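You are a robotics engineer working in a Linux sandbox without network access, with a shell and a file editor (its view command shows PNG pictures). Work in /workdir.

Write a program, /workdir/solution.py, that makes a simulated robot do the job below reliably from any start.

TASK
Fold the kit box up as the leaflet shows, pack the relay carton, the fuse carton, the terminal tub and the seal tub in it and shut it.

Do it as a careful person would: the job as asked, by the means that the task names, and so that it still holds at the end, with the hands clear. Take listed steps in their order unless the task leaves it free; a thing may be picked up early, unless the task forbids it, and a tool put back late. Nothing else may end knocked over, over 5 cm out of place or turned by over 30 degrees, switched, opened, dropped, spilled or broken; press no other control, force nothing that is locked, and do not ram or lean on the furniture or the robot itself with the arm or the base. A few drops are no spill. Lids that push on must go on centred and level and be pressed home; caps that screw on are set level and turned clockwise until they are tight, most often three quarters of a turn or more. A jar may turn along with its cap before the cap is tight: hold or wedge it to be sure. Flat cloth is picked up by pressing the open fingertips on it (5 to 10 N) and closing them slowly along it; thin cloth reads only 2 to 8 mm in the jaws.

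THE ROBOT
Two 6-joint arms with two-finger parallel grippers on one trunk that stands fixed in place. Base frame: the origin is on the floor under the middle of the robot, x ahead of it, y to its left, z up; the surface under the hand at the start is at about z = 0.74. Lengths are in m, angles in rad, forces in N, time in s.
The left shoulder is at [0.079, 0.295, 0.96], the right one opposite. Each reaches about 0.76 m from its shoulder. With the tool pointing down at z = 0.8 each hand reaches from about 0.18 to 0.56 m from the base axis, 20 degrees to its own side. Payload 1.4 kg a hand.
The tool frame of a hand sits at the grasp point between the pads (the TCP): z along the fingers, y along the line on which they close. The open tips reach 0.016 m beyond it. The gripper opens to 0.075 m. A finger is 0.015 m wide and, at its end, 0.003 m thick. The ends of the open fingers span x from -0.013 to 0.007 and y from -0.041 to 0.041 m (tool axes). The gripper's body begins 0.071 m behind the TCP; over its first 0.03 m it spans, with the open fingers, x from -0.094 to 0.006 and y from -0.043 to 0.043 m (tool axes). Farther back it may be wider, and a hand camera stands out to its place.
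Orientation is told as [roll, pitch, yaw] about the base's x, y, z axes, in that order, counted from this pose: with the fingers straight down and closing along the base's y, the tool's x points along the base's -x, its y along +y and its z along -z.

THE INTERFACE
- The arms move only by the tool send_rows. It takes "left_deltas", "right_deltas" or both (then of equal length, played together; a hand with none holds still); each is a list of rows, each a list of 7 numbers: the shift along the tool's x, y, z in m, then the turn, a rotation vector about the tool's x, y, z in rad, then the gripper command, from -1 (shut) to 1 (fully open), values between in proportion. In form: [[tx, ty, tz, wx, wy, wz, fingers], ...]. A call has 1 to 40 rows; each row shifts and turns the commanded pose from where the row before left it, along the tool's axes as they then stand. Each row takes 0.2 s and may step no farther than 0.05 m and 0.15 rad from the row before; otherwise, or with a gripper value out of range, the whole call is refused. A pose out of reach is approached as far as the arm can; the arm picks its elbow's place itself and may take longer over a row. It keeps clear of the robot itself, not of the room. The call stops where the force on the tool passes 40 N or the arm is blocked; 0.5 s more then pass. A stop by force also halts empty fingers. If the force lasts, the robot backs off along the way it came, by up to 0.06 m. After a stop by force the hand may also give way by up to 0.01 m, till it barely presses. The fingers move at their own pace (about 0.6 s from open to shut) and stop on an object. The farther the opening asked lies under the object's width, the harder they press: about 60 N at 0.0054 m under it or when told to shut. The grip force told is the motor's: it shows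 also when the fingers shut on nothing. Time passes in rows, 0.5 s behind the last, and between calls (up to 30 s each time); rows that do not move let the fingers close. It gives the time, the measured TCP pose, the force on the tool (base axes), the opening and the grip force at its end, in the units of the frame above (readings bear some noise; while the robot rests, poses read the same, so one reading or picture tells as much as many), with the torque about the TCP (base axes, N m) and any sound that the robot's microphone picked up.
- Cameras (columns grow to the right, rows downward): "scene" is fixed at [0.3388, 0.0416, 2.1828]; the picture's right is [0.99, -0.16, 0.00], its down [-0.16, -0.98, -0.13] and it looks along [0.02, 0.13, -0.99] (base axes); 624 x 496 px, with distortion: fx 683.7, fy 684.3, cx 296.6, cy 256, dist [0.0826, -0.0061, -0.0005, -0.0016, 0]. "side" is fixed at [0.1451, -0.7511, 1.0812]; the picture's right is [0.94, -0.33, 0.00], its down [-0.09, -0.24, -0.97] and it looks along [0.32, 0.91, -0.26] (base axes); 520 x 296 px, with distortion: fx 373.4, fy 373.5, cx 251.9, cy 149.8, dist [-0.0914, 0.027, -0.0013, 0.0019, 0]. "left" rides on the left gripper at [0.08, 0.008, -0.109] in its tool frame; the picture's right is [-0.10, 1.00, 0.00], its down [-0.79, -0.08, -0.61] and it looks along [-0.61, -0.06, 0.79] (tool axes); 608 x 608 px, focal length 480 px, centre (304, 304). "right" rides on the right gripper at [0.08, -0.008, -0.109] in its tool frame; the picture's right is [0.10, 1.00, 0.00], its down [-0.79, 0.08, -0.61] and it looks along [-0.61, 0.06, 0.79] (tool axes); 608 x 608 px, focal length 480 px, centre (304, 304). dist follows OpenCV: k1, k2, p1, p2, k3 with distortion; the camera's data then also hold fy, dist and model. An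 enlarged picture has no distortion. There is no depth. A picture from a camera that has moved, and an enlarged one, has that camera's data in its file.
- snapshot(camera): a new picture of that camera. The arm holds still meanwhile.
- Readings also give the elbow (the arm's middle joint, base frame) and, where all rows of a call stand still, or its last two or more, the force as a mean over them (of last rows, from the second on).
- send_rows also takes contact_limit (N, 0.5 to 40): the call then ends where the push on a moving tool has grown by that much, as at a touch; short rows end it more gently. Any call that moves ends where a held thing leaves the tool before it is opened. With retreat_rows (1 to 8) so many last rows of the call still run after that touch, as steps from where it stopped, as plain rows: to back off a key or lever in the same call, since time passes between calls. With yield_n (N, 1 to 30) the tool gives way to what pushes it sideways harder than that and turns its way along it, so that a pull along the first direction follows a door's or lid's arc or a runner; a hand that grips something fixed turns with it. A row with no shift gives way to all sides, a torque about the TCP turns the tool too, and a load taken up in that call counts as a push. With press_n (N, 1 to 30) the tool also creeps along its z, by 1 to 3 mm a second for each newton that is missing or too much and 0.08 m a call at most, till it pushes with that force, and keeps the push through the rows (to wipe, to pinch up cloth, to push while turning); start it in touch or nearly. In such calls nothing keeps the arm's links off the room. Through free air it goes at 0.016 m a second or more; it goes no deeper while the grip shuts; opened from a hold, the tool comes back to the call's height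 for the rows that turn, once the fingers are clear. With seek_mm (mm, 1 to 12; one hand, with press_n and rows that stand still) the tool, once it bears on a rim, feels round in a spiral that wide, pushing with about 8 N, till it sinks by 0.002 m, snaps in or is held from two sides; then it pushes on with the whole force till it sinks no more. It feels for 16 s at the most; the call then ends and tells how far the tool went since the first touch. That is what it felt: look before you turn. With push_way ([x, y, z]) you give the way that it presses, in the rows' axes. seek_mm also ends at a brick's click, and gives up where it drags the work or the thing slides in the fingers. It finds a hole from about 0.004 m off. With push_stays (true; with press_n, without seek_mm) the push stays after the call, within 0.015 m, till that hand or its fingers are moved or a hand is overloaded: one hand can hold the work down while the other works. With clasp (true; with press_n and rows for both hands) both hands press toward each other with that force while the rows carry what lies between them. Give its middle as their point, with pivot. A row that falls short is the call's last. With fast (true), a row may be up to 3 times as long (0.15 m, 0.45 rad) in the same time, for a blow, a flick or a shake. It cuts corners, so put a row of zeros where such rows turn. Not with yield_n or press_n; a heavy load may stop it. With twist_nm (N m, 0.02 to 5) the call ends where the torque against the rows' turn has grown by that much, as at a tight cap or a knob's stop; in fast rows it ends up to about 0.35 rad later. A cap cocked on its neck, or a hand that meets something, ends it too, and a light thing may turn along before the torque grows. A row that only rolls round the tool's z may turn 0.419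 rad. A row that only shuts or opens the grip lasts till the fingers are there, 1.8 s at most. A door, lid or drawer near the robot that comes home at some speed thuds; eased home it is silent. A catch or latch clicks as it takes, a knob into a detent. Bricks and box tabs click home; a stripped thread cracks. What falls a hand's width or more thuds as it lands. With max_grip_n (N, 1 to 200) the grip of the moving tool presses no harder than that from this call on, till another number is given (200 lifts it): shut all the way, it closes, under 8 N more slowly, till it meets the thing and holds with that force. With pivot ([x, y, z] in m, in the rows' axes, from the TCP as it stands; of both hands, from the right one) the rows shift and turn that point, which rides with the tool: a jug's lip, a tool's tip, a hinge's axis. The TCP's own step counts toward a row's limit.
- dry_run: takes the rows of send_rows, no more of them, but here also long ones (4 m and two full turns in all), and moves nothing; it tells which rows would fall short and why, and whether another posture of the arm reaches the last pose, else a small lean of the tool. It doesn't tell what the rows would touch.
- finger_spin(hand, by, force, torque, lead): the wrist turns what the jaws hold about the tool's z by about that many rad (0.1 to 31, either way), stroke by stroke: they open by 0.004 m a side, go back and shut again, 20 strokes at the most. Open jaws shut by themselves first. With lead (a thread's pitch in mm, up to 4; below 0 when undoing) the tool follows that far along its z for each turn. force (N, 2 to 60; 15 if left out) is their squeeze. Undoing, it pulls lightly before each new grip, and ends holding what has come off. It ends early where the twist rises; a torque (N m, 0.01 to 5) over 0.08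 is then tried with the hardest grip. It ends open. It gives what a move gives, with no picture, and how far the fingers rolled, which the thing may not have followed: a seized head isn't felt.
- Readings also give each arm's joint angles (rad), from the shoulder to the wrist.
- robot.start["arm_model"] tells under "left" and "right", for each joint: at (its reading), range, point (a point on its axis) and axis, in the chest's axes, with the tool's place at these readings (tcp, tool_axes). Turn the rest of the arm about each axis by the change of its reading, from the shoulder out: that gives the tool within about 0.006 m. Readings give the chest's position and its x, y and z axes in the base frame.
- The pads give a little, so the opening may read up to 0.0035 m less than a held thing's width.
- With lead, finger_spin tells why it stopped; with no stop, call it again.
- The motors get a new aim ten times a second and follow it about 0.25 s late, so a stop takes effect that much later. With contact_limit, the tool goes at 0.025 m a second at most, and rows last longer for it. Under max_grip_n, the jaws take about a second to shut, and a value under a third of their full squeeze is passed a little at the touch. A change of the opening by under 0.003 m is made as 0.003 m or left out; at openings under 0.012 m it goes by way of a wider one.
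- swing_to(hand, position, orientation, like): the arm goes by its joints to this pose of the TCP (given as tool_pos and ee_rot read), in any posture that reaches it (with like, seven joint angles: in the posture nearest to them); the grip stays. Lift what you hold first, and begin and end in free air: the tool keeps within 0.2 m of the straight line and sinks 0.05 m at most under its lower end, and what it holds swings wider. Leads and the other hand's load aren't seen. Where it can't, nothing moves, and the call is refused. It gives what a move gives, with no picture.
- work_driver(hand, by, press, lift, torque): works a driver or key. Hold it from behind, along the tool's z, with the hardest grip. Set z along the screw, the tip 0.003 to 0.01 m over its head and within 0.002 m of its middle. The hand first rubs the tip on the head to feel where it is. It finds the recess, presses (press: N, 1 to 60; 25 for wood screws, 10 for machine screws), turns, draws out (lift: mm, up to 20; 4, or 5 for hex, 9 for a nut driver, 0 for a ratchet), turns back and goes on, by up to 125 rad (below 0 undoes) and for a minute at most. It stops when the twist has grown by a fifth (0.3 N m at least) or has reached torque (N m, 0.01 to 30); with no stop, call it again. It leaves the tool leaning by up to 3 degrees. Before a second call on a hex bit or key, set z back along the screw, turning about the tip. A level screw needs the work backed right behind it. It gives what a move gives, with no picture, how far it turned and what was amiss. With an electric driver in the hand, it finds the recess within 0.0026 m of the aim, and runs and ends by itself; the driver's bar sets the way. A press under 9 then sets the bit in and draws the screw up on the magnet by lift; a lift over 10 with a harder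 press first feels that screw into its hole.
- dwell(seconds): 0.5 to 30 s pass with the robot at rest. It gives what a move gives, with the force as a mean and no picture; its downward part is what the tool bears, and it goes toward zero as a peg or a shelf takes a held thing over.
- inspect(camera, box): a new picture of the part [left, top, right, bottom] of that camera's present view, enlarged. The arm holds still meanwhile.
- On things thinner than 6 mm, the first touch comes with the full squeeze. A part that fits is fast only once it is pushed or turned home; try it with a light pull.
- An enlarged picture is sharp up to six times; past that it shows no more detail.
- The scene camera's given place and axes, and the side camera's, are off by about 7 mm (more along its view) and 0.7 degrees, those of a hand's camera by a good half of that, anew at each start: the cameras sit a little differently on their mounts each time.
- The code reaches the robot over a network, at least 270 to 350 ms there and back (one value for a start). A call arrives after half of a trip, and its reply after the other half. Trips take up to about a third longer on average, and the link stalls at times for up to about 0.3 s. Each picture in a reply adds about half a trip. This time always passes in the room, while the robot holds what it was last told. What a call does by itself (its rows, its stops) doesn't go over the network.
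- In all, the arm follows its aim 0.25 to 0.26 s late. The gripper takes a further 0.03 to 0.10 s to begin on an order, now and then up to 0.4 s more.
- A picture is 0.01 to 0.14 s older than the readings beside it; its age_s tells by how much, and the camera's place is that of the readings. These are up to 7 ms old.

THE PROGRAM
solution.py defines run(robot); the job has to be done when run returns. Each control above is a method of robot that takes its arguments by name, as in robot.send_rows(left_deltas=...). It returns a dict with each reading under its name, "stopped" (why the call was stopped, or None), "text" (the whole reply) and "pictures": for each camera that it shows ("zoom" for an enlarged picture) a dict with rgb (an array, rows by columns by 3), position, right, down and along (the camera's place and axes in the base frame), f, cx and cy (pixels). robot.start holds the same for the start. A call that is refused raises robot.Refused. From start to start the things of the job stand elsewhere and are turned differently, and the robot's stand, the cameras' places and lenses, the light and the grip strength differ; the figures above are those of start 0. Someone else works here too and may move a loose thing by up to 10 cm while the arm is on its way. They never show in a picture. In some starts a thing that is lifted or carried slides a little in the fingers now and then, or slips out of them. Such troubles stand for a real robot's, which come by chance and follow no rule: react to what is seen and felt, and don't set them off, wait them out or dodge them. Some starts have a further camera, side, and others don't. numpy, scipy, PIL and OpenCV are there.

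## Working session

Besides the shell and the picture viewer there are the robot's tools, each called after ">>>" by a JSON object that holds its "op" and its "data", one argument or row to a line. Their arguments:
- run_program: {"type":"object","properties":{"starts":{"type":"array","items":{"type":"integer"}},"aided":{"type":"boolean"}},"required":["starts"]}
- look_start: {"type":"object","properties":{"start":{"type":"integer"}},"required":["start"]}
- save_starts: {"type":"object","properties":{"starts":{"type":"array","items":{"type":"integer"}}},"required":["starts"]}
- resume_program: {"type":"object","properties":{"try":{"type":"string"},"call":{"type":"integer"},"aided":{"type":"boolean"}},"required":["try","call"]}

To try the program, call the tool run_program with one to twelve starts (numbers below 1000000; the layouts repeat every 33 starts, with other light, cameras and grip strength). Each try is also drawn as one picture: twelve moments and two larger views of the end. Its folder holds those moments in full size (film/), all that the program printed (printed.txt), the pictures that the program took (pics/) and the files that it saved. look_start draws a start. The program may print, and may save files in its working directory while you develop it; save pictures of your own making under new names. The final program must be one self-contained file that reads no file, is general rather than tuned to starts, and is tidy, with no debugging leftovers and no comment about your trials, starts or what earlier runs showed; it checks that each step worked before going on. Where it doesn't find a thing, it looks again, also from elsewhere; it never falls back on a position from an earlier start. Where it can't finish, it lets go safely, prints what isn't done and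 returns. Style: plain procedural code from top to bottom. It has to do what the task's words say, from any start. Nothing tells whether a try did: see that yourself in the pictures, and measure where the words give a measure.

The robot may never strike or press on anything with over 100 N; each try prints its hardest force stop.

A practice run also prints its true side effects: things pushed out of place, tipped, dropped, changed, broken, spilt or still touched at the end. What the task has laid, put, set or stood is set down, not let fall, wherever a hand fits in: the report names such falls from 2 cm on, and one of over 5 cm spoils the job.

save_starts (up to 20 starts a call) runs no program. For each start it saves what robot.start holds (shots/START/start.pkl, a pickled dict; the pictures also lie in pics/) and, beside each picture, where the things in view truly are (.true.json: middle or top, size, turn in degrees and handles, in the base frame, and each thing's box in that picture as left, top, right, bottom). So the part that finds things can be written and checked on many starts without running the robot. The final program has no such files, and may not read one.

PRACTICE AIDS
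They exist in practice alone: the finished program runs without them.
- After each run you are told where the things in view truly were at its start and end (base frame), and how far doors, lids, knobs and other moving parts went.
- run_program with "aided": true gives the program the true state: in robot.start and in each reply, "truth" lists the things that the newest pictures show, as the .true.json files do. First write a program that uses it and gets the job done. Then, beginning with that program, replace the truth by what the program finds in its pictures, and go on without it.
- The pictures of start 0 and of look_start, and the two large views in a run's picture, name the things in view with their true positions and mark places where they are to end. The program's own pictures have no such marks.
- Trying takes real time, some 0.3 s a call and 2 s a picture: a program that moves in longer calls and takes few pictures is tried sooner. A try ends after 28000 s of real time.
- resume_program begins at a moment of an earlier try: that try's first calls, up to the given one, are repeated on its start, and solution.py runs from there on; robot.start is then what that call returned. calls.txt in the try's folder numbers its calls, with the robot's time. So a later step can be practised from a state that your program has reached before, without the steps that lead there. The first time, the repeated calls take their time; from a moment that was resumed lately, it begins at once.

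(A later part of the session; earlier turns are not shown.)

```bash
cd /workdir; cat dev/main.py
```

```text
import core
from core import *
from steps import *
from items import *
from moves import *

# ---------------------------------------------------------------- the job


def attempt(what, action, done, *doubtful):
    """Do a step, and again if need be, until the box is seen to be as it should."""
    for _ in range(3):
        if done():
            return
        core.trace('BEGIN ' + what)  #dev
        earlier = S.x[FOLDS].copy()
        try:
            action()
        except Lost:
            core.trace('LOST')  #dev
            release(*HANDS)
        for hand in HANDS:
            stand_by(hand)
        locate(*doubtful, earlier=earlier)
    if not done():
        raise Unfinished(what + ' did not work')


def bring_to(part):
    place = best_place(part)
    attempt('moving the box', lambda: move_by_wall(place), lambda: is_at(place, 0.018, 5))


def look_round():
    withdraw(*HANDS)
    survey(take('scene'))
    search_box(180)
    locate()
    for hand in HANDS:
        calibrate(hand, 4)
    locate()
    survey(take('scene'))


def make_ready():
    lay_out()
    for hand in HANDS:
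        calibrate(hand, 3)
    for hand in HANDS:
        stand_by(hand)


def fold_sides():
    for hand in ('right', 'left'):
        side = hand[0] + 'side'
        attempt('raising the %s wall' % hand, lambda: raise_side(hand), lambda: fold(side) > 76, side)
    for hand in HANDS:
        attempt('turning the %s ears in' % hand, lambda: turn_ears(hand), lambda: min(fold(hand[0] + 'fe'), fold(hand[0] + 'be')) > 72)


def close_front():
    def lift_and_roll():
        bring_to('front')
        attempt('raising the front wall', raise_front, lambda: fold('front') > 17)
        bring_to('front')
        fold_front()
    attempt('rolling the front wall', lift_and_roll, lambda: 'click' in S.heard and fold('front') > 80, 'front', 'top', 'inner')


def stand_lid():
    attempt('raising the lid', lambda: raise_lid(best_place('lid')), lambda: fold('back') + fold('lid') > 55, 'back')
    bring_to('wings')


def fold_lid():
    attempt('folding the wings and the flap', fold_wings_and_flap, lambda: fold('flap') > 40, 'rwing', 'lwing', 'flap')


def pack_all():
    withdraw(*HANDS)
    for _ in range(14):
        locate()
        missing = [name for name in ITEMS if not (find_item(name) and packed(name))]
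        if not missing:
            return
        pack(missing[0])
    raise Unfinished('the %s could not be packed' % ' and the '.join(missing))


def close_box():
    def shut():
        bring_to('wings')
        for hand in HANDS:
            stand_by(hand)
        spread_walls()
        if swing_lid():
            tuck_flap()
    attempt('shutting the lid', shut, lambda: fold('back') + fold('lid') > 174, 'lid', 'rwing', 'lwing')
    withdraw(*HANDS)


STAGES = [
    ('finding the blank', look_round), ('laying it out', make_ready), ('folding the sides and the ears', fold_sides),
    ('locking the front wall', close_front), ('raising the lid', stand_lid), ('folding the wings and the flap', fold_lid),
    ('packing the box', pack_all), ('shutting the box', close_box)]


def carry_out(stage):
    """Do a stage; where a hand runs into something, let go, find the box again and take the stage up once more."""
    for _ in range(2):
        try:
            return stage()
        except Lost:
            core.trace('LOST STAGE')  #dev
            release(*HANDS)
            withdraw(*HANDS)
            locate()
    stage()


def run(robot):
    begin(robot)
    for k, (_, stage) in enumerate(STAGES):
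        try:
            carry_out(stage)
        except (Unfinished, Lost, robot.Refused) as trouble:
            print('Stopped: %s. Not done: %s.' % (trouble, ', '.join(what for what, _ in STAGES[k:])))
            with contextlib.suppress(Lost, robot.Refused):
                release(*HANDS)
                withdraw(*HANDS)
            return
    print('The box is folded, packed and shut.')
```

```bash
cd /workdir; sed -n 1,480p dev/core.py
```

```text
import collections
import contextlib
import re
import types
import cv2
import numpy as np
from scipy.ndimage import map_coordinates
from scipy.spatial import cKDTree
from scipy.spatial.transform import Rotation

S = types.SimpleNamespace()
HANDS = ('left', 'right')
SIGN = {'left': -1, 'right': 1}
OTHER = {'left': 'right', 'right': 'left'}
UP = np.array([0, 0, 1.0])
TABLE = 0.74
MM = 0.001
DEG = np.pi / 180


class Unfinished(Exception):
    """A step could not be done."""


class Lost(Exception):
    """The box is not where, or not as, it was expected, or a hand ran into something."""


# ---------------------------------------------------------------- poses

def sin(degrees):
    return np.sin(degrees * DEG)


def cos(degrees):
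    return np.cos(degrees * DEG)


def rx(a):
    c, s = np.cos(a), np.sin(a)
    return np.array([[1, 0, 0], [0, c, -s], [0, s, c]])


def ry(a):
    c, s = np.cos(a), np.sin(a)
    return np.array([[c, 0, s], [0, 1, 0], [-s, 0, c]])


def rz(a):
    c, s = np.cos(a), np.sin(a)
    return np.array([[c, -s, 0], [s, c, 0], [0, 0, 1]])


def rotmat(v):
    return cv2.Rodrigues(np.array(v, float))[0]


def rotvec(R):
    return Rotation.from_matrix(R).as_rotvec()


def frame(R=np.eye(3), p=(0, 0, 0)):
    M = np.eye(4)
    M[:3, :3], M[:3, 3] = R, p
    return M


def inv(M):
    return frame(M[:3, :3].T, -M[:3, :3].T @ M[:3, 3])


def apply(M, p):
    return np.asarray(p, float) @ M[:3, :3].T + M[:3, 3]


def shifted(M, d):
    return frame(M[:3, :3], M[:3, 3] + d)


def between(A, B, s):
    turn = rotvec(A[:3, :3].T @ B[:3, :3])
    return frame(A[:3, :3] @ rotmat(s * turn), A[:3, 3] + s * (B[:3, 3] - A[:3, 3]))


def apart(A, B):
    return np.linalg.norm(A[:3, 3] - B[:3, 3]), np.linalg.norm(rotvec(A[:3, :3].T @ B[:3, :3]))


def unit(v):
    return v / np.maximum(np.linalg.norm(v, axis=-1, keepdims=True), 1e-12)


def wrap(a):
    return (a + np.pi) % (2 * np.pi) - np.pi


# ---------------------------------------------------------------- the arms
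# Joint angles count from "upper arm upright, forearm level, tool down", alike for both arms.

DOWN = np.diag([-1.0, 1, -1])
SHOULDER = {'left': np.array([0.06, 0.3, 0.96]), 'right': np.array([0.06, -0.3, 0.96])}
Q_LOW = np.array([-2.0, -1.535, -1.535, -3.106, -1.535, -2.059])
Q_HIGH = np.array([2.0, 2.059, 1.483, -0.035, 1.535, 2.059])
UPPER, FORE = 0.264, np.hypot(0.245, 0.06)
WRIST_TO_TCP = np.array([-0.044, 0, -0.1663])
FRICTION_LAG = np.array([0.004, 0.013, 0.008, 0.005, 0.008, 0.006])
STIFFNESS = np.array([72.0, 75, 70, 8.7, 9, 9])
PLAY = 0.003
TIP = frame(p=(0.001, 0, 0.016))


def links(hand, q):
    """Tool pose, and a point and the axis of each joint."""
    R1 = rz(q[0])
    p2 = SHOULDER[hand] + R1 @ [0.02, 0, 0]
    p3 = p2 + R1 @ ry(q[1]) @ [0, 0, UPPER]
    p4 = p3 + R1 @ ry(q[1] + q[2]) @ [0.245, 0, 0.06]
    R4 = R1 @ ry(q[1] + q[2] + q[3])
    wrist = p4 + R4 @ [0, 0, -0.074]
    R6 = R4 @ rx(-q[4]) @ rz(-q[5])
    points = np.array([SHOULDER[hand], p2, p3, p4, wrist, wrist])
    axes = np.array([R1[:, 2], R1[:, 1], R1[:, 1], R1[:, 1], -R4[:, 0], -R6[:, 2]])
    return frame(R6 @ DOWN, wrist + R6 @ WRIST_TO_TCP), points, axes


def fk(hand, q):
    return links(hand, q)[0]


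def ik(hand, M):
    R6 = M[:3, :3] @ DOWN
    w = M[:3, 3] - R6 @ WRIST_TO_TCP - SHOULDER[hand]
    q1 = np.arctan2(w[1], w[0])
    L = rz(-q1) @ R6
    pitch, side, roll = np.arctan2(L[0, 2], L[2, 2]), np.arcsin(np.clip(L[1, 2], -1, 1)), -np.arctan2(L[1, 0], L[1, 1])
    x, z = np.hypot(w[0], w[1]) - 0.02 + 0.074 * np.sin(pitch), w[2] + 0.074 * np.cos(pitch)
    d = np.hypot(x, z)
    q2 = np.arctan2(x, z) - np.arccos(np.clip((UPPER ** 2 + d * d - FORE ** 2) / (2 * UPPER * d), -1, 1))
    elbow = np.arccos(np.clip((UPPER ** 2 + FORE ** 2 - d * d) / (2 * UPPER * FORE), -1, 1))
    q3 = np.pi - elbow - np.arctan2(0.245, 0.06)
    return np.array([q1, q2, q3, pitch - q2 - q3, side, roll])


def push_torques(hand, q, force):
    """The joint torques with which the fingertips push with this force."""
    M, points, axes = links(hand, q)
    return np.cross(axes, apply(M, TIP[:3, 3]) - points) @ force


def weight_torques(hand, q):
    M, points, axes = links(hand, q)
    centres = np.array([(points[1] + points[2]) / 2, (points[2] + points[3]) / 2, points[3], points[4],
                        apply(M, [-0.044, 0, -0.1])])
    loads = 9.8 * np.array([1.5, 1.0, 0.45, 0.35, 0.8])
    moments = [loads[max(j - 1, 0):] @ (centres[max(j - 1, 0):] - points[j]) for j in range(6)]
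    return np.array([m[0] * a[1] - m[1] * a[0] for m, a in zip(moments, axes)])


# ---------------------------------------------------------------- the blank (mm; +y points to the lid)

def mirrored(outline):
    return [(-x, y) for x, y in outline[::-1]]


def both_halves(outline):
    return outline + mirrored(outline)


CARD = 0.003
SIDE = [(86.5, -63.2), (129.3, -63.2), (129.3, 63.2), (86.5, 63.2)]
FRONT_EAR = [(89.3, -63.2), (89.3, -118), (117.3, -118), (127.2, -98.4), (127.2, -63.2)]
BACK_EAR = [(89.3, 63.2), (127.2, 63.2), (127.2, 93.8), (117.3, 113.4), (89.3, 113.4)]
WING = [(82.2, 116), (88.5, 117.3), (95.5, 121.8), (103, 129.7), (110, 141), (116.6, 154.2), (116.6, 212.5), (82.2, 226)]
SLOT = [(29.2, -61.3), (29.2, -56.8), (65.6, -56.8), (65.6, -61.3)]
PANELS = {  # parent, a point of the crease, its axis, outline
    'base': ('base', (0, 0), (0, 0), both_halves([(86.5, -66.5), (86.5, 66.5)])),
    'rside': ('base', (86.5, 0), (0, -1), SIDE),
    'lside': ('base', (-86.5, 0), (0, 1), mirrored(SIDE)),
    'rfe': ('rside', (0, -63.2), (-1, 0), FRONT_EAR),
    'lfe': ('lside', (0, -63.2), (-1, 0), mirrored(FRONT_EAR)),
    'rbe': ('rside', (0, 63.2), (1, 0), BACK_EAR),
    'lbe': ('lside', (0, 63.2), (1, 0), mirrored(BACK_EAR)),
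    'front': ('base', (0, -66.5), (-1, 0), both_halves([(87.6, -109.5), (87.6, -71), (86.3, -66.5)])),
    'top': ('front', (0, -109.5), (-1, 0), both_halves([(83.4, -116.4), (83.4, -109.5)])),
    'inner': ('top', (0, -116.4), (-1, 0), both_halves([(29.9, -156.2), (31.8, -159.2), (62.8, -159.2),
                                                        (64.9, -156.2), (80.5, -156.2), (83.4, -116.4)])),
    'back': ('base', (0, 66.5), (1, 0), both_halves([(86.2, 66.5), (86.2, 109.8)])),
    'lid': ('back', (0, 109.8), (1, 0), both_halves([(82.2, 109.8), (82.2, 232.7)])),
    'rwing': ('lid', (82.2, 0), (0, -1), WING),
    'lwing': ('lid', (-82.2, 0), (0, 1), mirrored(WING)),
    'flap': ('lid', (0, 232.7), (1, 0), both_halves([(77, 232.7), (65.5, 267.3)])),
}
NAMES = list(PANELS)
PARENT = [NAMES.index(p[0]) for p in PANELS.values()]
CREASE_AT = np.array([(*p[1], 0) for p in PANELS.values()]) * MM
CREASE_AXIS = np.array([(*p[2], 0) for p in PANELS.values()], float)
OUTLINES = [np.array(p[3]) * MM for p in PANELS.values()]
SLOTS = [np.array(SLOT) * MM, np.array(mirrored(SLOT)) * MM]
CARRIED_BY = np.zeros((len(NAMES), len(NAMES)))
for _i in range(1, len(NAMES)):
    CARRIED_BY[_i] = CARRIED_BY[PARENT[_i]]
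    CARRIED_BY[_i, _i] = 1


def panel_frames(B, angles):
    """For each panel, the map from the flat blank to the room."""
    F = [B]
    for i in range(1, len(NAMES)):
        R = rotmat(CREASE_AXIS[i] * angles[i - 1])
        F.append(F[PARENT[i]] @ frame(R, CREASE_AT[i] - R @ CREASE_AT[i]))
    return np.array(F)


def rim_points(step):
    panel, point, normal = [], [], []
    for i, outline in list(enumerate(OUTLINES)) + [(0, slot) for slot in SLOTS]:
        for a, b in zip(outline, np.roll(outline, -1, 0)):
            n = max(1, int(np.linalg.norm(b - a) / step))
            along = unit(b - a)
            for s in (np.arange(n) + 0.5) / n:
                panel.append(i)
                point.append([*(a + s * (b - a)), 0])
                normal.append([along[1], -along[0], 0])
    return np.array(panel), np.array(point), np.array(normal)


RIM_PANEL, RIM_POINT, RIM_NORMAL = rim_points(0.002)


def rim_in_room(F):
    return np.einsum('nij,nj->ni', F[RIM_PANEL, :3, :3], RIM_POINT) + F[RIM_PANEL, :3, 3]


def within(outline, xy):
    a, b = outline[None], np.roll(outline, -1, 0)[None]
    x, y = xy[:, :1], xy[:, 1:2]
    crossing = a[..., 0] + (b[..., 0] - a[..., 0]) * (y - a[..., 1]) / (b[..., 1] - a[..., 1] + 1e-15)
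    return (((a[..., 1] > y) != (b[..., 1] > y)) & (x < crossing)).sum(1) % 2 == 1


def first_hit(F, eye, X):
    """Share of the way from the eye to each point at which card is met (inf: none)."""
    best = np.full(len(X), np.inf)
    for i, outline in enumerate(OUTLINES):
        o, d = apply(inv(F[i]), eye), (X - eye) @ F[i, :3, :3]
        low, high = outline.min(0), outline.max(0)
        for z in (-CARD / 2, 0, CARD / 2):
            s = (z - o[2]) / (d[:, 2] + 1e-12)
            xy = o[:2] + s[:, None] * d[:, :2]
            k = np.nonzero((s > 0) & (s < best) & (xy > low).all(1) & (xy < high).all(1))[0]
            k = k[within(outline, xy[k])]
            if i == 0:
                k = k[~(within(SLOTS[0], xy[k]) | within(SLOTS[1], xy[k]))]
            best[k] = s[k]
    return best


# ---------------------------------------------------------------- what is estimated
# One Gaussian holds the box's pose, its fold angles, the scene camera's error and the arms' errors.

BOX, FOLDS, SCENE = slice(0, 6), slice(6, 20), slice(20, 26)
ARM = {'left': slice(26, 59), 'right': slice(59, 92)}
MOUNT, OFFSET, SAG, SLACK, LENS, WANDER = (slice(0, 6), slice(6, 12), slice(12, 15), slice(15, 21), slice(21, 27),
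                                           slice(27, 33))
WANDER_SIGMA = 0.002


def start_estimate():
    mean, sigma = np.zeros(33), np.zeros(33)
    sigma[MOUNT] = [0.02, 0.02, 0.01, 0.01, 0.01, 0.005]
    sigma[OFFSET] = [0.02, 0.02, 0.02, 0.07, 0.04, 0.06]
    mean[SAG], sigma[SAG] = [0, 0.004, 0.008], [0.002, 0.003, 0.006]
    mean[SLACK], sigma[SLACK] = [0.003, 0.001, 0.001, 0.001, 0.002, 0.0015], 0.0012
    sigma[LENS] = [0.003] * 3 + [0.006] * 3
    sigma[WANDER] = WANDER_SIGMA
    S.x = np.r_[0.4, 0, TABLE + CARD / 2, np.zeros(23), mean, mean]
    S.P = np.diag(np.r_[1, 1, 1e-4, 1e-3, 1e-3, 1, [0.003] * 14, [0.006] * 3 + [0.01] * 3, sigma, sigma] ** 2)


def box_pose(x=None):
    x = S.x if x is None else x
    return frame(rotmat([x[3], x[4], 0]) @ rz(x[5]), x[:3])


def fold(name):
    return S.x[5 + NAMES.index(name)] / DEG


def expect(name, degrees, doubt):
    """Forget what is known of a fold, and expect it about here."""
    i = 5 + NAMES.index(name)
    S.P[i, :] = S.P[:, i] = 0
    S.x[i], S.P[i, i] = degrees * DEG, (doubt * DEG) ** 2


def box_may_have_moved(shift, turn):
    for i, doubt in ((0, shift), (1, shift), (5, turn)):
        S.P[i, i] += doubt ** 2


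def joint_errors(e, hand, q, slack):
    sag = np.r_[0, e[SAG], 0, 0] * weight_torques(hand, q)
    return e[OFFSET] + e[WANDER] + sag - e[SLACK] * slack


def mount(e):
    return frame(rotmat(e[MOUNT][3:]), e[MOUNT][:3])


def tool(hand, x=None):
    """Where the tool truly is."""
    e, q = (S.x if x is None else x)[ARM[hand]], S.q[hand]
    return mount(e) @ fk(hand, q + joint_errors(e, hand, q, S.slack[hand]))


def tip(hand):
    """The tool's frame, moved to the middle between the fingertips."""
    return tool(hand) @ TIP


def joints_for(hand, M, slack=np.zeros(6)):
    """The joint readings that truly put the fingertips at M."""
    e = S.x[ARM[hand]]
    true = ik(hand, inv(mount(e)) @ M @ inv(TIP))
    return true - joint_errors(e, hand, true - e[OFFSET], slack)


def camera_pose(camera, picture, x):
    u, _, v = np.linalg.svd(np.stack([picture['right'], picture['down'], picture['along']], 1))
    told = frame(u @ v, picture['position'])
    if camera == 'scene':
        return told @ frame(rotmat(x[SCENE][3:]), x[SCENE][:3])
    lens = x[ARM[camera]][LENS]
    return tool(camera, x) @ CAMERA_ON_TOOL[camera] @ frame(rotmat(lens[3:]), lens[:3])


def camera_on_tool(side):
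    along = unit(np.array([-0.6092, -0.0596 * side, 0.7908]))
    right = unit(np.cross([0, 0, 1], along)) * -1
    return frame(np.stack([right, np.cross(along, right), along], 1), [0.0801, 0.0078 * side, -0.1092])


CAMERA_ON_TOOL = {'left': camera_on_tool(1), 'right': camera_on_tool(-1)}


def camera_jacobian(camera, picture, x):
    C, J = camera_pose(camera, picture, x), np.zeros((6, len(x)))
    block = SCENE if camera == 'scene' else ARM[camera]
    for i in range(block.start, block.stop):
        moved = x.copy()
        moved[i] += 1e-5
        D = camera_pose(camera, picture, moved)
        W = D[:3, :3] @ C[:3, :3].T
        J[:, i] = np.r_[D[:3, 3] - C[:3, 3], W[2, 1], W[0, 2], W[1, 0]] / 1e-5
    return J


def project(picture, C, X):
    c = (X - C[:3, 3]) @ C[:3, :3]
    z = np.maximum(c[..., 2], 1e-3)
    x, y = c[..., 0] / z, c[..., 1] / z
    if 'dist' in picture:
        k1, k2, p1, p2, k3 = picture['dist']
        r = np.minimum(x * x + y * y, 1.5)
        g = 1 + r * (k1 + r * (k2 + r * k3))
        x, y = x * g + 2 * p1 * x * y + p2 * (r + 2 * x * x), y * g + p1 * (r + 2 * y * y) + 2 * p2 * x * y
    return np.stack([picture['cx'] + picture['f'] * x, picture['cy'] + picture.get('fy', picture['f']) * y], -1) - 0.5


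def fuse(H, residual):
    """Kalman update with residuals that are scaled to unit noise."""
    gain = S.P @ H.T @ np.linalg.inv(H @ S.P @ H.T + np.eye(len(H)))
    S.x = S.x + gain @ residual
    S.P = S.P - gain @ H @ S.P
    S.P = (S.P + S.P.T) / 2


# ---------------------------------------------------------------- pictures

def hues(camera, picture):
    """Smoothed picture, its log red/green and blue/green with the colour cast taken out, and its brightness."""
    image = cv2.GaussianBlur(picture['rgb'].astype(np.float32), (0, 0), 0.8)
    red, blue = (np.log((image[..., k] + 4) / (image[..., 1] + 4)) for k in (0, 2))
    bench = (red < -0.13) & (red > -0.42) & (abs(blue + 0.17) < 0.2) & (image[..., 1] > 55)
    if bench.mean() > 0.08:
        S.cast[camera] = np.median(red[bench]) + 0.25, np.median(blue[bench]) + 0.18, np.median(image[..., 1][bench])
    cast = S.cast.get(camera, (0, 0, 100))
    return image, red - cast[0], blue - cast[1], image[..., 1] / cast[2]


def gripper_parts(width):
    """The gripper as convex lumps of points in the tool's frame."""
    def lump(xs, ys, zs):
        return np.array([(x, y, z) for x in xs for y in ys for z in zs], float)
    parts = [lump((-101, 7), (-44, 44), (-66, -92)), lump((-76, -12), (-32, 32), (-92, -200)),
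             lump((-15, 100), (-22, 22), (-112, -140))]
    cuts = [(16, -5, 2.2), (-12, -30, 7), (-30, -46, 13), (-44, -62, 19), (-57, -96, 27), (-68, -98, 33)]
    for side in (-1, 1):
        inner = side * width / MM / 2
        for pair in zip(cuts, cuts[1:]):
            parts.append(np.vstack([lump((x, 7), (inner, inner + side * thick), (z,)) for z, x, thick in pair]))
    return [part * MM for part in parts]


def hands_mask(camera, picture, C):
    mask = np.zeros(picture['rgb'].shape[:2], np.uint8)
    for hand in HANDS:
        parts = gripper_parts(S.now[hand + '_gripper_width'])
        for part in parts[:1] + parts[3:] if hand == camera else parts:
            X = apply(tool(hand), part)
            depth = (X - C[:3, 3]) @ C[:3, 2]
            if depth.min() > 0.01:
                hull = cv2.convexHull(project(picture, C, X).round().astype(np.int32))
                cv2.fillConvexPoly(mask, hull, 1)
                cv2.polylines(mask, [hull], True, 1, int(2 + 0.004 * picture['f'] / depth.mean()))
    return mask > 0


def sample(image, points):
    return map_coordinates(image, [points[..., 1], points[..., 0]], order=1, mode='nearest')


def card_mask(red, blue, light):
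    return (red > 0.06) & (red < 0.5) & (blue < -0.15) & (blue > -0.75) & (light > 0.25)


def bench_mask(red, blue, light):
    return (abs(red + 0.25) < 0.14) & (abs(blue + 0.18) < 0.16) & (light > 0.5)


def on_box(picture, C, mask):
    """Those patches of a mask that the box overlaps, as it is estimated."""
    _, labels = cv2.connectedComponents(mask.astype(np.uint8))
    X = rim_in_room(panel_frames(box_pose(), S.x[FOLDS]))
    u = project(picture, C, X[(X - C[:3, 3]) @ C[:3, 2] > 0.02]).round().astype(int)
    u = u[((u >= 0) & (u < mask.shape[::-1])).all(1)]
    return mask & np.isin(labels, labels[u[:, 1], u[:, 0]])


def card_edges(camera, picture, C):
    """Points, to a fraction of a pixel, where card meets bench, and the normals that point off the card."""
    image, red, blue, light = hues(camera, picture)
    card = on_box(picture, C, card_mask(red, blue, light))
    warm = (cv2.GaussianBlur(red, (0, 0), 0.7) > 0).astype(np.uint8)
    ys, xs = np.nonzero(warm - cv2.erode(warm, np.array([[0, 1, 0], [1, 1, 1], [0, 1, 0]], np.uint8)))
    smooth = cv2.GaussianBlur(np.clip(red, -0.25, 0.25), (0, 0), 1.3)
    n = -unit(np.stack([cv2.Sobel(smooth, -1, 1, 0)[ys, xs], cv2.Sobel(smooth, -1, 0, 1)[ys, xs]], 1))
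    u = np.stack([xs, ys], 1) + 0.5 * n
    dull = (red < -0.08) & (np.hypot(red + 0.25, blue + 0.18) < 0.3)
    keep = ((sample(card * 1.0, u - 3 * n) > 0.5) & (sample(dull * 1.0, u + 3 * n) > 0.5) & (sample(dull * 1.0, u + 6 * n) > 0.5)
            & ~hands_mask(camera, picture, C)[ys, xs] & (u > 4).all(1) & (u < np.array(red.shape[::-1]) - 5).all(1))
    u, n = u[keep][::2], n[keep][::2]
    steps = np.arange(-3, 3.1, 0.5)
    profile = sample(image[..., 0] - image[..., 1] * np.exp(S.cast.get(camera, (0,))[0] - 0.25),
                     u[:, None] + steps[None, :, None] * n[:, None])
    share = ((profile - profile[:, -1:]) / np.maximum(profile[:, :1] - profile[:, -1:], 1)).clip(0, 1)
    return u + (0.5 * share.sum(1) - 3.25)[:, None] * n, n


def outline_in_view(picture, C, F):
    """The box's silhouette: points in the room, their panels, their pixels and their normals in the picture."""
    eye, R, X = C[:3, 3], F[RIM_PANEL, :3, :3], rim_in_room(F)
    N, Z = np.einsum('nij,nj->ni', R, RIM_NORMAL), R[:, :, 2]
    view = eye - X
    X = X - Z * (CARD / 2 * np.sign((view * Z).sum(1) * (view * N).sum(1)))[:, None]
    along = np.cross(Z, N)
    out = unit(np.cross(along, view))
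    out *= np.sign((out * N).sum(1))[:, None]
    u = project(picture, C, X)
    size = np.array(picture['rgb'].shape[1::-1])
    k = np.nonzero((u > -80).all(1) & (u < size + 80).all(1) & (-view @ C[:3, 2] > 0.03))[0]
    k = k[np.isinf(first_hit(F, eye, X[k] + 0.0005 * out[k]))]
    n = unit(project(picture, C, X[k] + MM * along[k]) - u[k])[:, ::-1] * [1, -1]
    n *= np.sign(((project(picture, C, X[k] + MM * out[k]) - u[k]) * n).sum(1))[:, None]
    return X[k], RIM_PANEL[k], u[k], n


def edge_rows(picture, C, F, X, panel, n, J_camera):
    """How far each edge point moves along its normal with each estimated figure."""
    g = np.stack([((project(picture, C, X + 1e-5 * e) - project(picture, C, X)) * n).sum(1) / 1e-5 for e in np.eye(3)], 1)
```

```bash
cd /workdir; sed -n 480,951p dev/core.py
```

```text
    g = np.stack([((project(picture, C, X + 1e-5 * e) - project(picture, C, X)) * n).sum(1) / 1e-5 for e in np.eye(3)], 1)
    H = -np.c_[g, np.cross(X - C[:3, 3], g)] @ J_camera
    H[:, BOX] = np.c_[g, np.cross(X - F[0, :3, 3], g)]
    for i in range(1, len(NAMES)):
        arm = X - apply(F[i], CREASE_AT[i])
        H[:, 5 + i] = CARRIED_BY[panel, i] * (np.cross(arm, g) @ (F[i, :3, :3] @ CREASE_AXIS[i]))
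    return H


def match_view(camera, picture, edges, x, reaches):
    """Pull the estimate onto the edges of one picture. Gives it, its covariance and the share of edges explained."""
    points, normals = edges
    prior = np.linalg.inv(S.P + 1e-14 * np.eye(len(x)))
    J_camera = camera_jacobian(camera, picture, x)
    info, good = prior, np.zeros(len(points))
    for reach in reaches:
        C, F = camera_pose(camera, picture, x), panel_frames(box_pose(x), x[FOLDS])
        X, panel, u, n = outline_in_view(picture, C, F)
        if len(X) < 5 or len(points) < 5:
            return x, S.P, 0.0
        pixel = picture['f'] * MM / ((X - C[:3, 3]) @ C[:3, 2])
        bend = 2 * max(reach, 3) * np.median(pixel)
        far, k = cKDTree(np.c_[u, bend * n]).query(np.c_[points, bend * normals])
        miss = ((points - u[k]) * n[k]).sum(1)
        scale = np.maximum(reach * pixel[k], 1.0)
        near = far < 2.5 * scale + 1.5 * pixel[k] + 0.2 * bend
        H = edge_rows(picture, C, F, X, panel, n, J_camera)[k]
        noise = (0.4 ** 2 + (0.25 * pixel[k]) ** 2 + (0.15 * scale) ** 2) * (4 + 4 * pixel[k])
        step = np.zeros(len(x))
        for _ in range(3):
            good = near / (1 + ((miss - H @ step) / scale) ** 2) ** 2
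            info = prior + (H.T * (good / noise)) @ H
            step = np.linalg.solve(info, (H.T * (good / noise)) @ miss + prior @ (S.x - x))
        x = x + step
    P = np.linalg.inv(info)
    return x, (P + P.T) / 2, good.mean()


def absorb(camera, picture, wary=1):
    """Update the estimate from a picture's edges; the less sure it is, the farther and the more often they are sought."""
    C, F = camera_pose(camera, picture, S.x), panel_frames(box_pose(), S.x[FOLDS])
    edges = card_edges(camera, picture, C)
    X, panel, _, n = outline_in_view(picture, C, F)
    if len(X) < 20 or len(edges[0]) < 40:
        return False
    H = edge_rows(picture, C, F, X, panel, n, camera_jacobian(camera, picture, S.x))
    doubts = np.sqrt(((H @ S.P) * H).sum(1)) * ((X - C[:3, 3]) @ C[:3, 2]) / picture['f'] / MM
    reach = np.clip(2.5 * np.percentile(doubts, 70), 5, 20) * wary
    reaches = list(np.geomspace(reach, 1.0, int(3.5 * np.log(reach)))) + [0.8, 0.8]
    best = match_view(camera, picture, edges, S.x, reaches)
    for _ in range(int(reach / 3)):
        if best[2] < 0.72:
            guess = S.rng.multivariate_normal(S.x, S.P, check_valid='ignore')
            best = max(best, match_view(camera, picture, edges, guess, reaches), key=lambda match: match[2])
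    S.last_fit = best[2], len(edges[0]), reach  #dev
    if best[2] > 0.4:
        S.x, S.P = best[:2]
    return best[2] > 0.4


def take(camera):
    reply = S.robot.snapshot(camera=camera)
    note(reply)
    return reply['pictures'][camera]


def take_close(centre, radius):
    """An enlarged picture from the scene camera of the place about a point."""
    whole = S.scene
    C = camera_pose('scene', whole, S.x)
    u = project(whole, C, np.asarray(centre, float))
    half = radius * whole['f'] / np.linalg.norm(centre - C[:3, 3])
    size = np.array(whole['rgb'].shape[1::-1])
    half = np.minimum(half * size / size.min(), size / 2)
    u = np.clip(u, half, size - half)
    reply = S.robot.inspect(camera='scene', box=[int(v) for v in np.r_[u - half, u + half]])
    note(reply)
    return reply['pictures']['zoom']


CELL = 0.003
PLAN = np.stack([*np.meshgrid(np.arange(-80, 360) * CELL, np.arange(-220, 220) * CELL), np.full((440, 440), TABLE)], -1)


def plan_view(camera, picture, image):
    """An image that goes with a picture, laid out on the bench's plan: rows run along y and columns along x."""
    u = project(picture, camera_pose(camera, picture, S.x), PLAN).clip(-9, 9999).astype(np.float32)
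    return cv2.remap(image.astype(np.float32), u, None, cv2.INTER_LINEAR)


def free_spots(camera, picture):
    """Points of the bench about which the picture shows it bare."""
    bench = (plan_view(camera, picture, bench_mask(*hues(camera, picture)[1:])) > 0.5).astype(np.uint8)
    room = cv2.distanceTransform(cv2.medianBlur(bench, 3), cv2.DIST_L2, 5) * CELL
    return PLAN[::6, ::6][room[::6, ::6] > 0.036]


def survey(picture):
    """Find the bench's front edge and the foot of the leaflet's stand."""
    _, red, blue, light = hues('scene', picture)
    X = PLAN

    def plan(mask):
        return (plan_view('scene', picture, mask) > 0.5).astype(np.uint8)
    share = plan(bench_mask(red, blue, light) & (light > 0.65))[20:-20].mean(0)
    rise = np.convolve(np.minimum(share, 0.6 * share.max()), [1] * 13 + [-1] * 13, 'same') * (abs(X[0, :, 0] - 0.23) < 0.22)
    S.edge = X[0, rise.argmax(), 0] - CELL / 2
    pale = plan((abs(red - 0.05) < 0.14) & (blue > -0.25) & (light > 1.0)) * ((X[..., 0] > 0.38) & (abs(X[..., 1]) < 0.45))
    pale = cv2.morphologyEx(cv2.morphologyEx(pale, cv2.MORPH_CLOSE, np.ones((3, 3))), cv2.MORPH_OPEN, np.ones((3, 3)))
    count, labels, stats, _ = cv2.connectedComponentsWithStats(pale)
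    if count > 1 and stats[1:, cv2.CC_STAT_AREA].max() > 700:
        board = X[labels == 1 + stats[1:, cv2.CC_STAT_AREA].argmax()]
        turns = np.arange(-40, 41) * DEG
        depths = [board @ rz(turn)[:, 0] for turn in turns]
        R = rz(turns[np.argmax([(depth < depth.min() + 0.012).sum() for depth in depths])])
        behind, along = (board @ R)[:, :2].T
        S.stand = frame(R, R @ [behind.min(), along[behind < behind.min() + 0.035].min(), TABLE])


def stand_gaps(points):
    """How far points are from the leaflet's stand, whose board leans back from its foot."""
    behind, along, up = apply(inv(S.stand), points).T
    return np.hypot(np.maximum(-along, 0), np.maximum(0.45 * up - 0.89 * behind, 0))


def evidence(camera, picture):
    """Lines of sight past the box: the eye, their ends, whether they show card or bench, and the area (mm2) of each."""
    C = camera_pose(camera, picture, S.x)
    _, red, blue, light = hues(camera, picture)
    pixel = picture['f'] * MM / np.linalg.norm(S.x[:3] - C[:3, 3])
    stride, free = int(3 * pixel) + 1, ~hands_mask(camera, picture, C)
    card, bench = (cv2.erode((mask & free).astype(np.uint8), np.ones((int(5 * pixel) | 1,) * 2))[::stride, ::stride] > 0
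                   for mask in (on_box(picture, C, card_mask(red - 0.06, blue + 0.1, light)), bench_mask(red, blue, light)))
    v, u = np.nonzero(card | bench)
    rays = np.c_[(np.c_[u, v] * stride + 0.5 - [picture['cx'], picture['cy']]) / picture['f'], np.ones(len(u))] @ C[:3, :3].T
    ends = C[:3, 3] + rays * (TABLE - C[2, 3]) / np.minimum(rays[:, 2:], -0.01)
    near = (np.linalg.norm(ends - S.x[:3], axis=1) < 0.45) & (stand_gaps(ends) > 0.01) & (ends[:, 0] > S.edge - 0.1)
    return C[:3, 3], ends[near], card[v, u][near], (stride / pixel) ** 2


def contradiction(x, eye, ends, card, area):
    """The area (mm2) that shows card where an estimate has bench, or bench where it has card."""
    F, aside = panel_frames(box_pose(x), x[FOLDS]), rz(x[5]) @ [0.0012, 0.0012, 0]
    one, other = (np.isfinite(first_hit(F, eye, ends + d)) != card for d in (aside, -aside))
    return area * (one & other).sum()


def guess_folds(names, sights):
    """Try each of these folds at all angles, and expect it where the picture contradicts it least."""
    for name in names * min(len(names), 2):
        costs = {}
        for degrees in (fold(name), *range(0, 121, 8)):
            x = S.x.copy()
            x[5 + NAMES.index(name)] = degrees * DEG
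            costs[degrees] = contradiction(x, *sights) + 2 * abs(degrees - fold(name))
        expect(name, min(costs, key=costs.get), 6)


def look(camera, *doubtful):
    """Update the estimate from a new picture, if it can be made to agree with that. Gives whether it can."""
    picture = take_close(apply(box_pose(), [0, 0.05, 0]), 0.24) if camera == 'scene' else take(camera)
    x, P = S.x.copy(), S.P.copy()
    for wary in (1, 2):
        if absorb(camera, picture, wary) and contradiction(S.x, *evidence(camera, picture)) < 150 * wary:
            return True
        S.x, S.P = x.copy(), P.copy()
        if wary == 1:
            guess_folds(doubtful, evidence(camera, picture))
            S.P[FOLDS, FOLDS] += np.diag(np.where(abs(S.x[FOLDS]) > 5 * DEG, 3 * DEG, 0) ** 2)
            box_may_have_moved(0.005, 0.04)
            if camera in ARM:
                S.P[ARM[camera], ARM[camera]][WANDER, WANDER] += np.eye(6) * 0.006 ** 2
    return False


def look_before(hand):
    """Look at the box with a hand's camera before that hand touches it."""
    if not look(hand):
        raise Lost('the box is not as expected')


def search_box(turn):
    """Search the whole bench for the box as it is folded, turned by up to so many degrees from where it was."""
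    half, picture = 95, take('scene')
    _, red, blue, light = hues('scene', picture)
    votes = plan_view('scene', picture, card_mask(red, blue, light) * 1.0 - ((red < -0.12) & (light > 0.4)))
    votes[stand_gaps(PLAN.reshape(-1, 3)).reshape(votes.shape) == 0] = 0
    eye, best = np.array(picture['position']), (-np.inf,)
    for yaw in S.x[5] + np.arange(-turn, turn, 3) * DEG:
        shape = np.zeros((2 * half + 1,) * 2, np.float32)
        for F, outline in zip(panel_frames(frame(rz(yaw), S.x[:3]), S.x[FOLDS]), OUTLINES):
            points = apply(F, np.c_[outline, np.zeros(len(outline))]) - eye
            shadow = eye + points * (TABLE - eye[2]) / points[:, 2:] - S.x[:3]
            cv2.fillPoly(shape, [(shadow[:, :2] / CELL + half).round().astype(np.int32)], 1)
        shape = 2 * shape - cv2.dilate(shape, np.ones((11, 11)))
        _, score, _, where = cv2.minMaxLoc(cv2.matchTemplate(votes, shape / abs(shape).sum(), cv2.TM_CCORR))
        best = max(best, (score, *PLAN[where[1] + half, where[0] + half, :2], wrap(yaw)))
    for i, value, doubt in zip((0, 1, 5), best[1:], (0.02, 0.02, 0.1)):
        S.P[i, :] = S.P[:, i] = 0
        S.x[i], S.P[i, i] = value, doubt ** 2


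def absorb_fingertips(hand, picture):
    """Tie the hand camera to the open fingertips that it sees."""
    image = cv2.GaussianBlur(picture['rgb'].astype(np.float32).max(2), (0, 0), 0.8)
    rows, residual = [], []
    for side in (-1, 1):
        corner = np.array([0.0063, side * (S.now[hand + '_gripper_width'] / 2 + 0.0011), 0.0154])

        def pixel(lens):
            return project(picture, CAMERA_ON_TOOL[hand] @ frame(rotmat(lens[3:]), lens[:3]), corner)
        lens = S.x[ARM[hand]][LENS]
        left, top = (pixel(np.zeros(6)) - [60, 55]).astype(int)
        window = image[top:top + 130, left:left + 120]
        level = (np.percentile(window, 8) + np.percentile(window, 70)) / 2
        dark = cv2.morphologyEx((window < level).astype(np.uint8), cv2.MORPH_OPEN, np.ones((3, 3)))
        _, labels, stats, _ = cv2.connectedComponentsWithStats(dark)
        ys, xs = np.nonzero(labels == 1 + stats[1:, cv2.CC_STAT_AREA].argmax())
        if not 5 < ys.min() < 110 or not 15 < (ys == ys.min() + 20).sum() < 40:
            return False
        seen = np.array([left + xs[ys < ys.min() + 4].mean(), top + ys.min()])
        H = np.zeros((2, len(S.x)))
        H[:, ARM[hand]][:, LENS] = np.stack([(pixel(lens + 1e-5 * e) - pixel(lens)) / 1e-5 for e in np.eye(6)], 1)
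        rows.append(H / 0.6)
        residual.append((seen - pixel(lens)) / 0.6)
    H, residual = np.vstack(rows), np.concatenate(residual)
    if residual @ np.linalg.solve(H @ S.P @ H.T + np.eye(4), residual) > 25:
        return False
    fuse(H, residual)
    return True


# ---------------------------------------------------------------- moving

def told_pose(reply, hand):
    return frame(Rotation.from_euler('xyz', reply[hand + '_ee_rot']).as_matrix() @ DOWN, reply[hand + '_tool_pos'])


def note(reply):
    """Take over the readings of a reply."""
    if 'left_tool_pos' not in reply:
        return
    S.now = reply
    S.heard += reply.get('heard') or ''
    for hand in HANDS:
        q = ik(hand, told_pose(reply, hand))
        moved = q - S.q[hand]
        S.q[hand] = q
        S.slack[hand] = np.clip(S.slack[hand] + moved / PLAY, -1, 1)
        keep = np.exp(-abs(moved).sum() / 0.5)
        i = np.arange(len(S.x))[ARM[hand]][WANDER]
        S.x[i] *= keep
        S.P[i, :] *= keep
        S.P[:, i] *= keep
        S.P[i, i] += (1 - keep ** 2) * WANDER_SIGMA ** 2


def begin(robot):
    S.robot, S.now, S.scene = robot, robot.start, robot.start['pictures']['scene']
    S.rng, S.cast, S.heard = np.random.default_rng(0), {}, ''
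    S.items, S.stand, S.edge = {}, frame(p=(9, 0, TABLE)), 0
    S.calibrated = {hand: False for hand in HANDS}
    S.aim = {hand: told_pose(robot.start, hand) for hand in HANDS}
    S.q = {hand: ik(hand, S.aim[hand]) for hand in HANDS}
    S.slack = {hand: np.zeros(6) for hand in HANDS}
    S.goal, S.width, S.adrift = {}, {hand: 75 for hand in HANDS}, set()
    start_estimate()


def play(aims, rest=0, **options):
    """Send each hand through its list of (commanded tool pose, opening)."""
    tracks = {hand: [] for hand in aims}
    count = max(len(steps) for steps in aims.values())
    steps = {hand: [(S.aim[hand], 0)] + aims[hand] + aims[hand][-1:] * (count - len(aims[hand])) for hand in aims}
    for k in range(count):
        gaps = [apart(steps[hand][k][0], steps[hand][k + 1][0]) for hand in aims]
        n = int(max(max(d / 0.048, a / 0.14) for d, a in gaps)) + 1
        for hand in aims:
            (A, _), (B, width) = steps[hand][k:k + 2]
            tracks[hand] += [(between(A, B, (i + 1) / n), width) for i in range(n)]
    tracks = {hand: track + track[-1:] * rest for hand, track in tracks.items()}
    for first in range(0, len(next(iter(tracks.values()))), 40):
        rows = {}
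        for hand, track in tracks.items():
            rows[hand + '_deltas'] = []
            for M, width in track[first:first + 40]:
                D = inv(S.aim[hand]) @ M
                rows[hand + '_deltas'].append([float(v) for v in (*D[:3, 3], *rotvec(D[:3, :3]), width / 37.5 - 1)])
                S.aim[hand], S.width[hand] = M, width
        reply = S.robot.send_rows(**rows, **options)
        note(reply)
        for hand, track in tracks.items():
            lag = ik(hand, S.aim[hand]) - S.q[hand]
            way = np.array([ik(hand, M) for M, _ in track[first:first + 40]])
            S.slack[hand] = np.where(np.ptp(way, axis=0) > 0.03, np.clip(lag / FRICTION_LAG * 2, -1, 1), S.slack[hand])
        stopped = reply['stopped'] or ''
        left_over = {hand: [(S.aim[hand], S.width[hand])] for hand in HANDS}
        for hand in HANDS:
            if stopped or hand + ' hand out of reach' in reply['text']:
                S.aim[hand] = told_pose(reply, hand)
                S.adrift.add(hand)
        if 'left the tool' in stopped:
            row = first + int(re.search(r'row (\d+)', stopped).group(1))
            left_over.update({hand: track[row - 1:] for hand, track in tracks.items()})
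            return play(left_over, **options)
        if stopped or 'out of reach' in reply['text']:
            S.goal = {hand: goal for hand, goal in S.goal.items() if hand not in aims and not stopped}
            if stopped:
                raise Lost(stopped)
            return


def anchor(hand):
    """A stop leaves the commanded pose in doubt; in free air, command it afresh."""
    if hand in S.adrift:
        R, position = S.aim[hand][:3, :3], S.aim[hand][:3, 3]
        with contextlib.suppress(S.robot.Refused):
            note(S.robot.swing_to(hand=hand, position=position.tolist(), like=S.now[hand + '_joint angles'],
                                  orientation=Rotation.from_matrix(R @ DOWN).as_euler('xyz').tolist()))
            S.adrift.remove(hand)


Step = collections.namedtuple('Step', 'pose width force', defaults=[np.zeros(3)])


def present(hand):
    return S.goal.get(hand, Step(tip(hand), S.width[hand]))


def follow(paths, speed=0.15, turn=0.6, rest=1, **options):
    """Lead the fingertips along straight lines through the given steps, making up for the joints' friction and give."""
    count = max(len(path) for path in paths.values())
    corners = {hand: [present(hand)] + path + path[-1:] * (count - len(path)) for hand, path in paths.items()}
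    dense = {hand: [] for hand in paths}
    for k in range(count):
        seconds = 0
        for A, B in (c[k:k + 2] for c in corners.values()):
            far, angle = apart(A.pose, B.pose)
            seconds = max(seconds, far / speed, angle / turn, np.linalg.norm(B.force - A.force) / 20,
                          abs(B.width - A.width) / 100)
        n = int(seconds / 0.2) + 1
        for hand, c in corners.items():
            A, B = c[k:k + 2]
            dense[hand] += [Step(between(A.pose, B.pose, s), A.width + s * (B.width - A.width), A.force + s * (B.force - A.force))
                            for s in np.arange(1, n + 1) / n]
    aims = {}
    for hand, path in dense.items():
        before, lead, aims[hand] = joints_for(hand, corners[hand][0].pose), S.slack[hand].copy(), []
        for step in path:
            q = joints_for(hand, step.pose)
            lead = np.clip(lead + (q - before) / 0.002, -1, 1)
            give = push_torques(hand, q, step.force) / STIFFNESS
            aims[hand].append((fk(hand, q + give + lead * (FRICTION_LAG + S.x[ARM[hand]][SLACK])), np.clip(step.width, 0, 75)))
            before = q
        S.goal[hand] = path[-1]
    play(aims, rest, **options)


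def settle(hands, tolerance=0.0008, rounds=5):
    """Nudge the joints until the fingertips rest at their goals. Gives the largest distance left."""
    for k in range(rounds + 1):
        misses = {hand: apart(tip(hand), present(hand).pose)[0] for hand in hands}
        aims = {}
        for hand in hands:
            if misses[hand] > tolerance:
                need = joints_for(hand, present(hand).pose, S.slack[hand]) - S.q[hand]
                lag = ik(hand, S.aim[hand]) - S.q[hand]
                way = np.sign(need)
                unstick = np.clip(0.8 * FRICTION_LAG - way * lag, 0, 1.6 * FRICTION_LAG) + (1 - way * S.slack[hand]) * S.x[ARM[hand]][SLACK]
                aims[hand] = [(fk(hand, S.q[hand] + lag + need + way * unstick * (abs(need) > 0.0015)), S.width[hand])]
        if not aims or k == rounds:
            return max(misses.values())
        play(aims, 1)


def set_grip(hand, width, **options):
    S.goal[hand] = present(hand)._replace(width=width)
    play({hand: [(S.aim[hand], width)]}, **options)


def attitude(camera, lean_to=0.0, lean=0.0):
    """Fingers down with the hand camera towards one bearing, then the hand leant towards another (degrees)."""
    axis = np.array([-np.sin(lean_to * DEG), np.cos(lean_to * DEG), 0])
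    return rotmat(axis * lean * DEG) @ rz((camera - 180) * DEG) @ DOWN


def place_of(x, y, yaw):
    return frame(rz(yaw * DEG), [x, y, TABLE])


def yaw_of(place):
    return np.arctan2(place[1, 0], place[0, 0]) / DEG


def box_place():
    return place_of(S.x[0], S.x[1], S.x[5] / DEG)


def at(x, y, z, R):
    """A fingertip pose over the box: mm in the box's axes, z above the bench."""
    return box_place() @ frame(R, np.array([x, y, z]) * MM)


def hand_points(M, width):
    """Points spread over the gripper with its fingertips at M."""
    shares = np.array([0, 0.25, 0.5])[:, None, None, None]
    lumps = [(part[None] + shares * (part[:, None] - part[None])).reshape(-1, 3) for part in gripper_parts(width * MM)]
    return apply(M @ inv(TIP), np.vstack(lumps))


def room_gap(points):
    """How far these points stay from the leaflet's stand and from the robot's body."""
    body = np.hypot(np.maximum(points[:, 0] - 0.16, 0), np.maximum(points[:, 2] - 0.87, 0))
    return min(stand_gaps(points).min(), body.min())


def joint_room(hand, M):
    """How far (rad) the arm is from its nearest limit with the fingertips at M."""
    q = joints_for(hand, M)
    return min((q - Q_LOW).min(), (Q_HIGH - q).min(), q[2] + 1.05)


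def travel(hand, *goals, speed=0.18):
    """Go along straight lines, turning the hand the way round that the wrist allows."""
    path, before = [], present(hand)
    for goal in goals:
        A, B = joints_for(hand, before.pose), joints_for(hand, goal.pose)
        for s in (1 / 3, 2 / 3) if abs(A - B).max() > 1 else ():
            halfway = frame(fk(hand, A + s * (B - A))[:3, :3], between(before.pose, goal.pose, s)[:3, 3])
            path.append(Step(halfway, before.width + s * (goal.width - before.width)))
        path.append(goal)
        before = goal
    follow({hand: path}, speed, 0.7)


def withdraw(*hands):
    """Take hands back to the robot, out of the way and out of the view from above."""
    for hand in hands:
        goal = frame(attitude(-SIGN[hand] * 110), [0.2, -SIGN[hand] * 0.31, TABLE + 0.18])
        M, width, _ = present(hand)
        raised = shifted(M, UP * max(TABLE + 0.1 - M[2, 3], 0))
        while joint_room(hand, raised) < 0 and apart(raised, M)[0] < 0.12:
            raised = shifted(raised, 0.01 * unit(SHOULDER[hand] - raised[:3, 3]))
        if apart(M, goal)[0] > 0.01:
            travel(hand, Step(raised, width), Step(goal, 75), speed=0.22)
        anchor(hand)


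def release(*hands):
    """Take the force off hands, lower what they carry till it rests, open their fingers and back them off a little."""
    S.goal.clear()
    for hand in hands:
        M, width = tip(hand), S.now[hand + '_gripper_width'] / MM
        if S.width[hand] == 0 and width > 15:
            with contextlib.suppress(Lost):
                follow({hand: [Step(shifted(M, UP * (TABLE + 0.004 - M[2, 3])), 0)]}, contact_limit=10)
        follow({hand: [Step(tip(hand), S.width[hand])]})
    for hand in hands:
        M, width = tip(hand), max(S.now[hand + '_gripper_width'] / MM + 10, 20)
        set_grip(hand, min(width, 75), rest=3, max_grip_n=200)
        follow({hand: [Step(M @ frame(p=(0, 0, -0.035)), width)]}, 0.08)


def look_out(hand, point):
    """A picture of the bench about a point from a hand's camera."""
    out = (point - SHOULDER[hand]) * [1, 1, 0]
    place = SHOULDER[hand] + unit(out) * np.clip(np.linalg.norm(out) - 0.04, 0.2, 0.4)
    M = frame(attitude(np.arctan2(-out[1], -out[0]) / DEG), [place[0], place[1], TABLE + 0.17])
    while stand_gaps(hand_points(M, 75)).min() < 0.04:
        M = shifted(M, -0.01 * unit(out))
    travel(hand, Step(M, 75), speed=0.22)
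    return take(hand)
```

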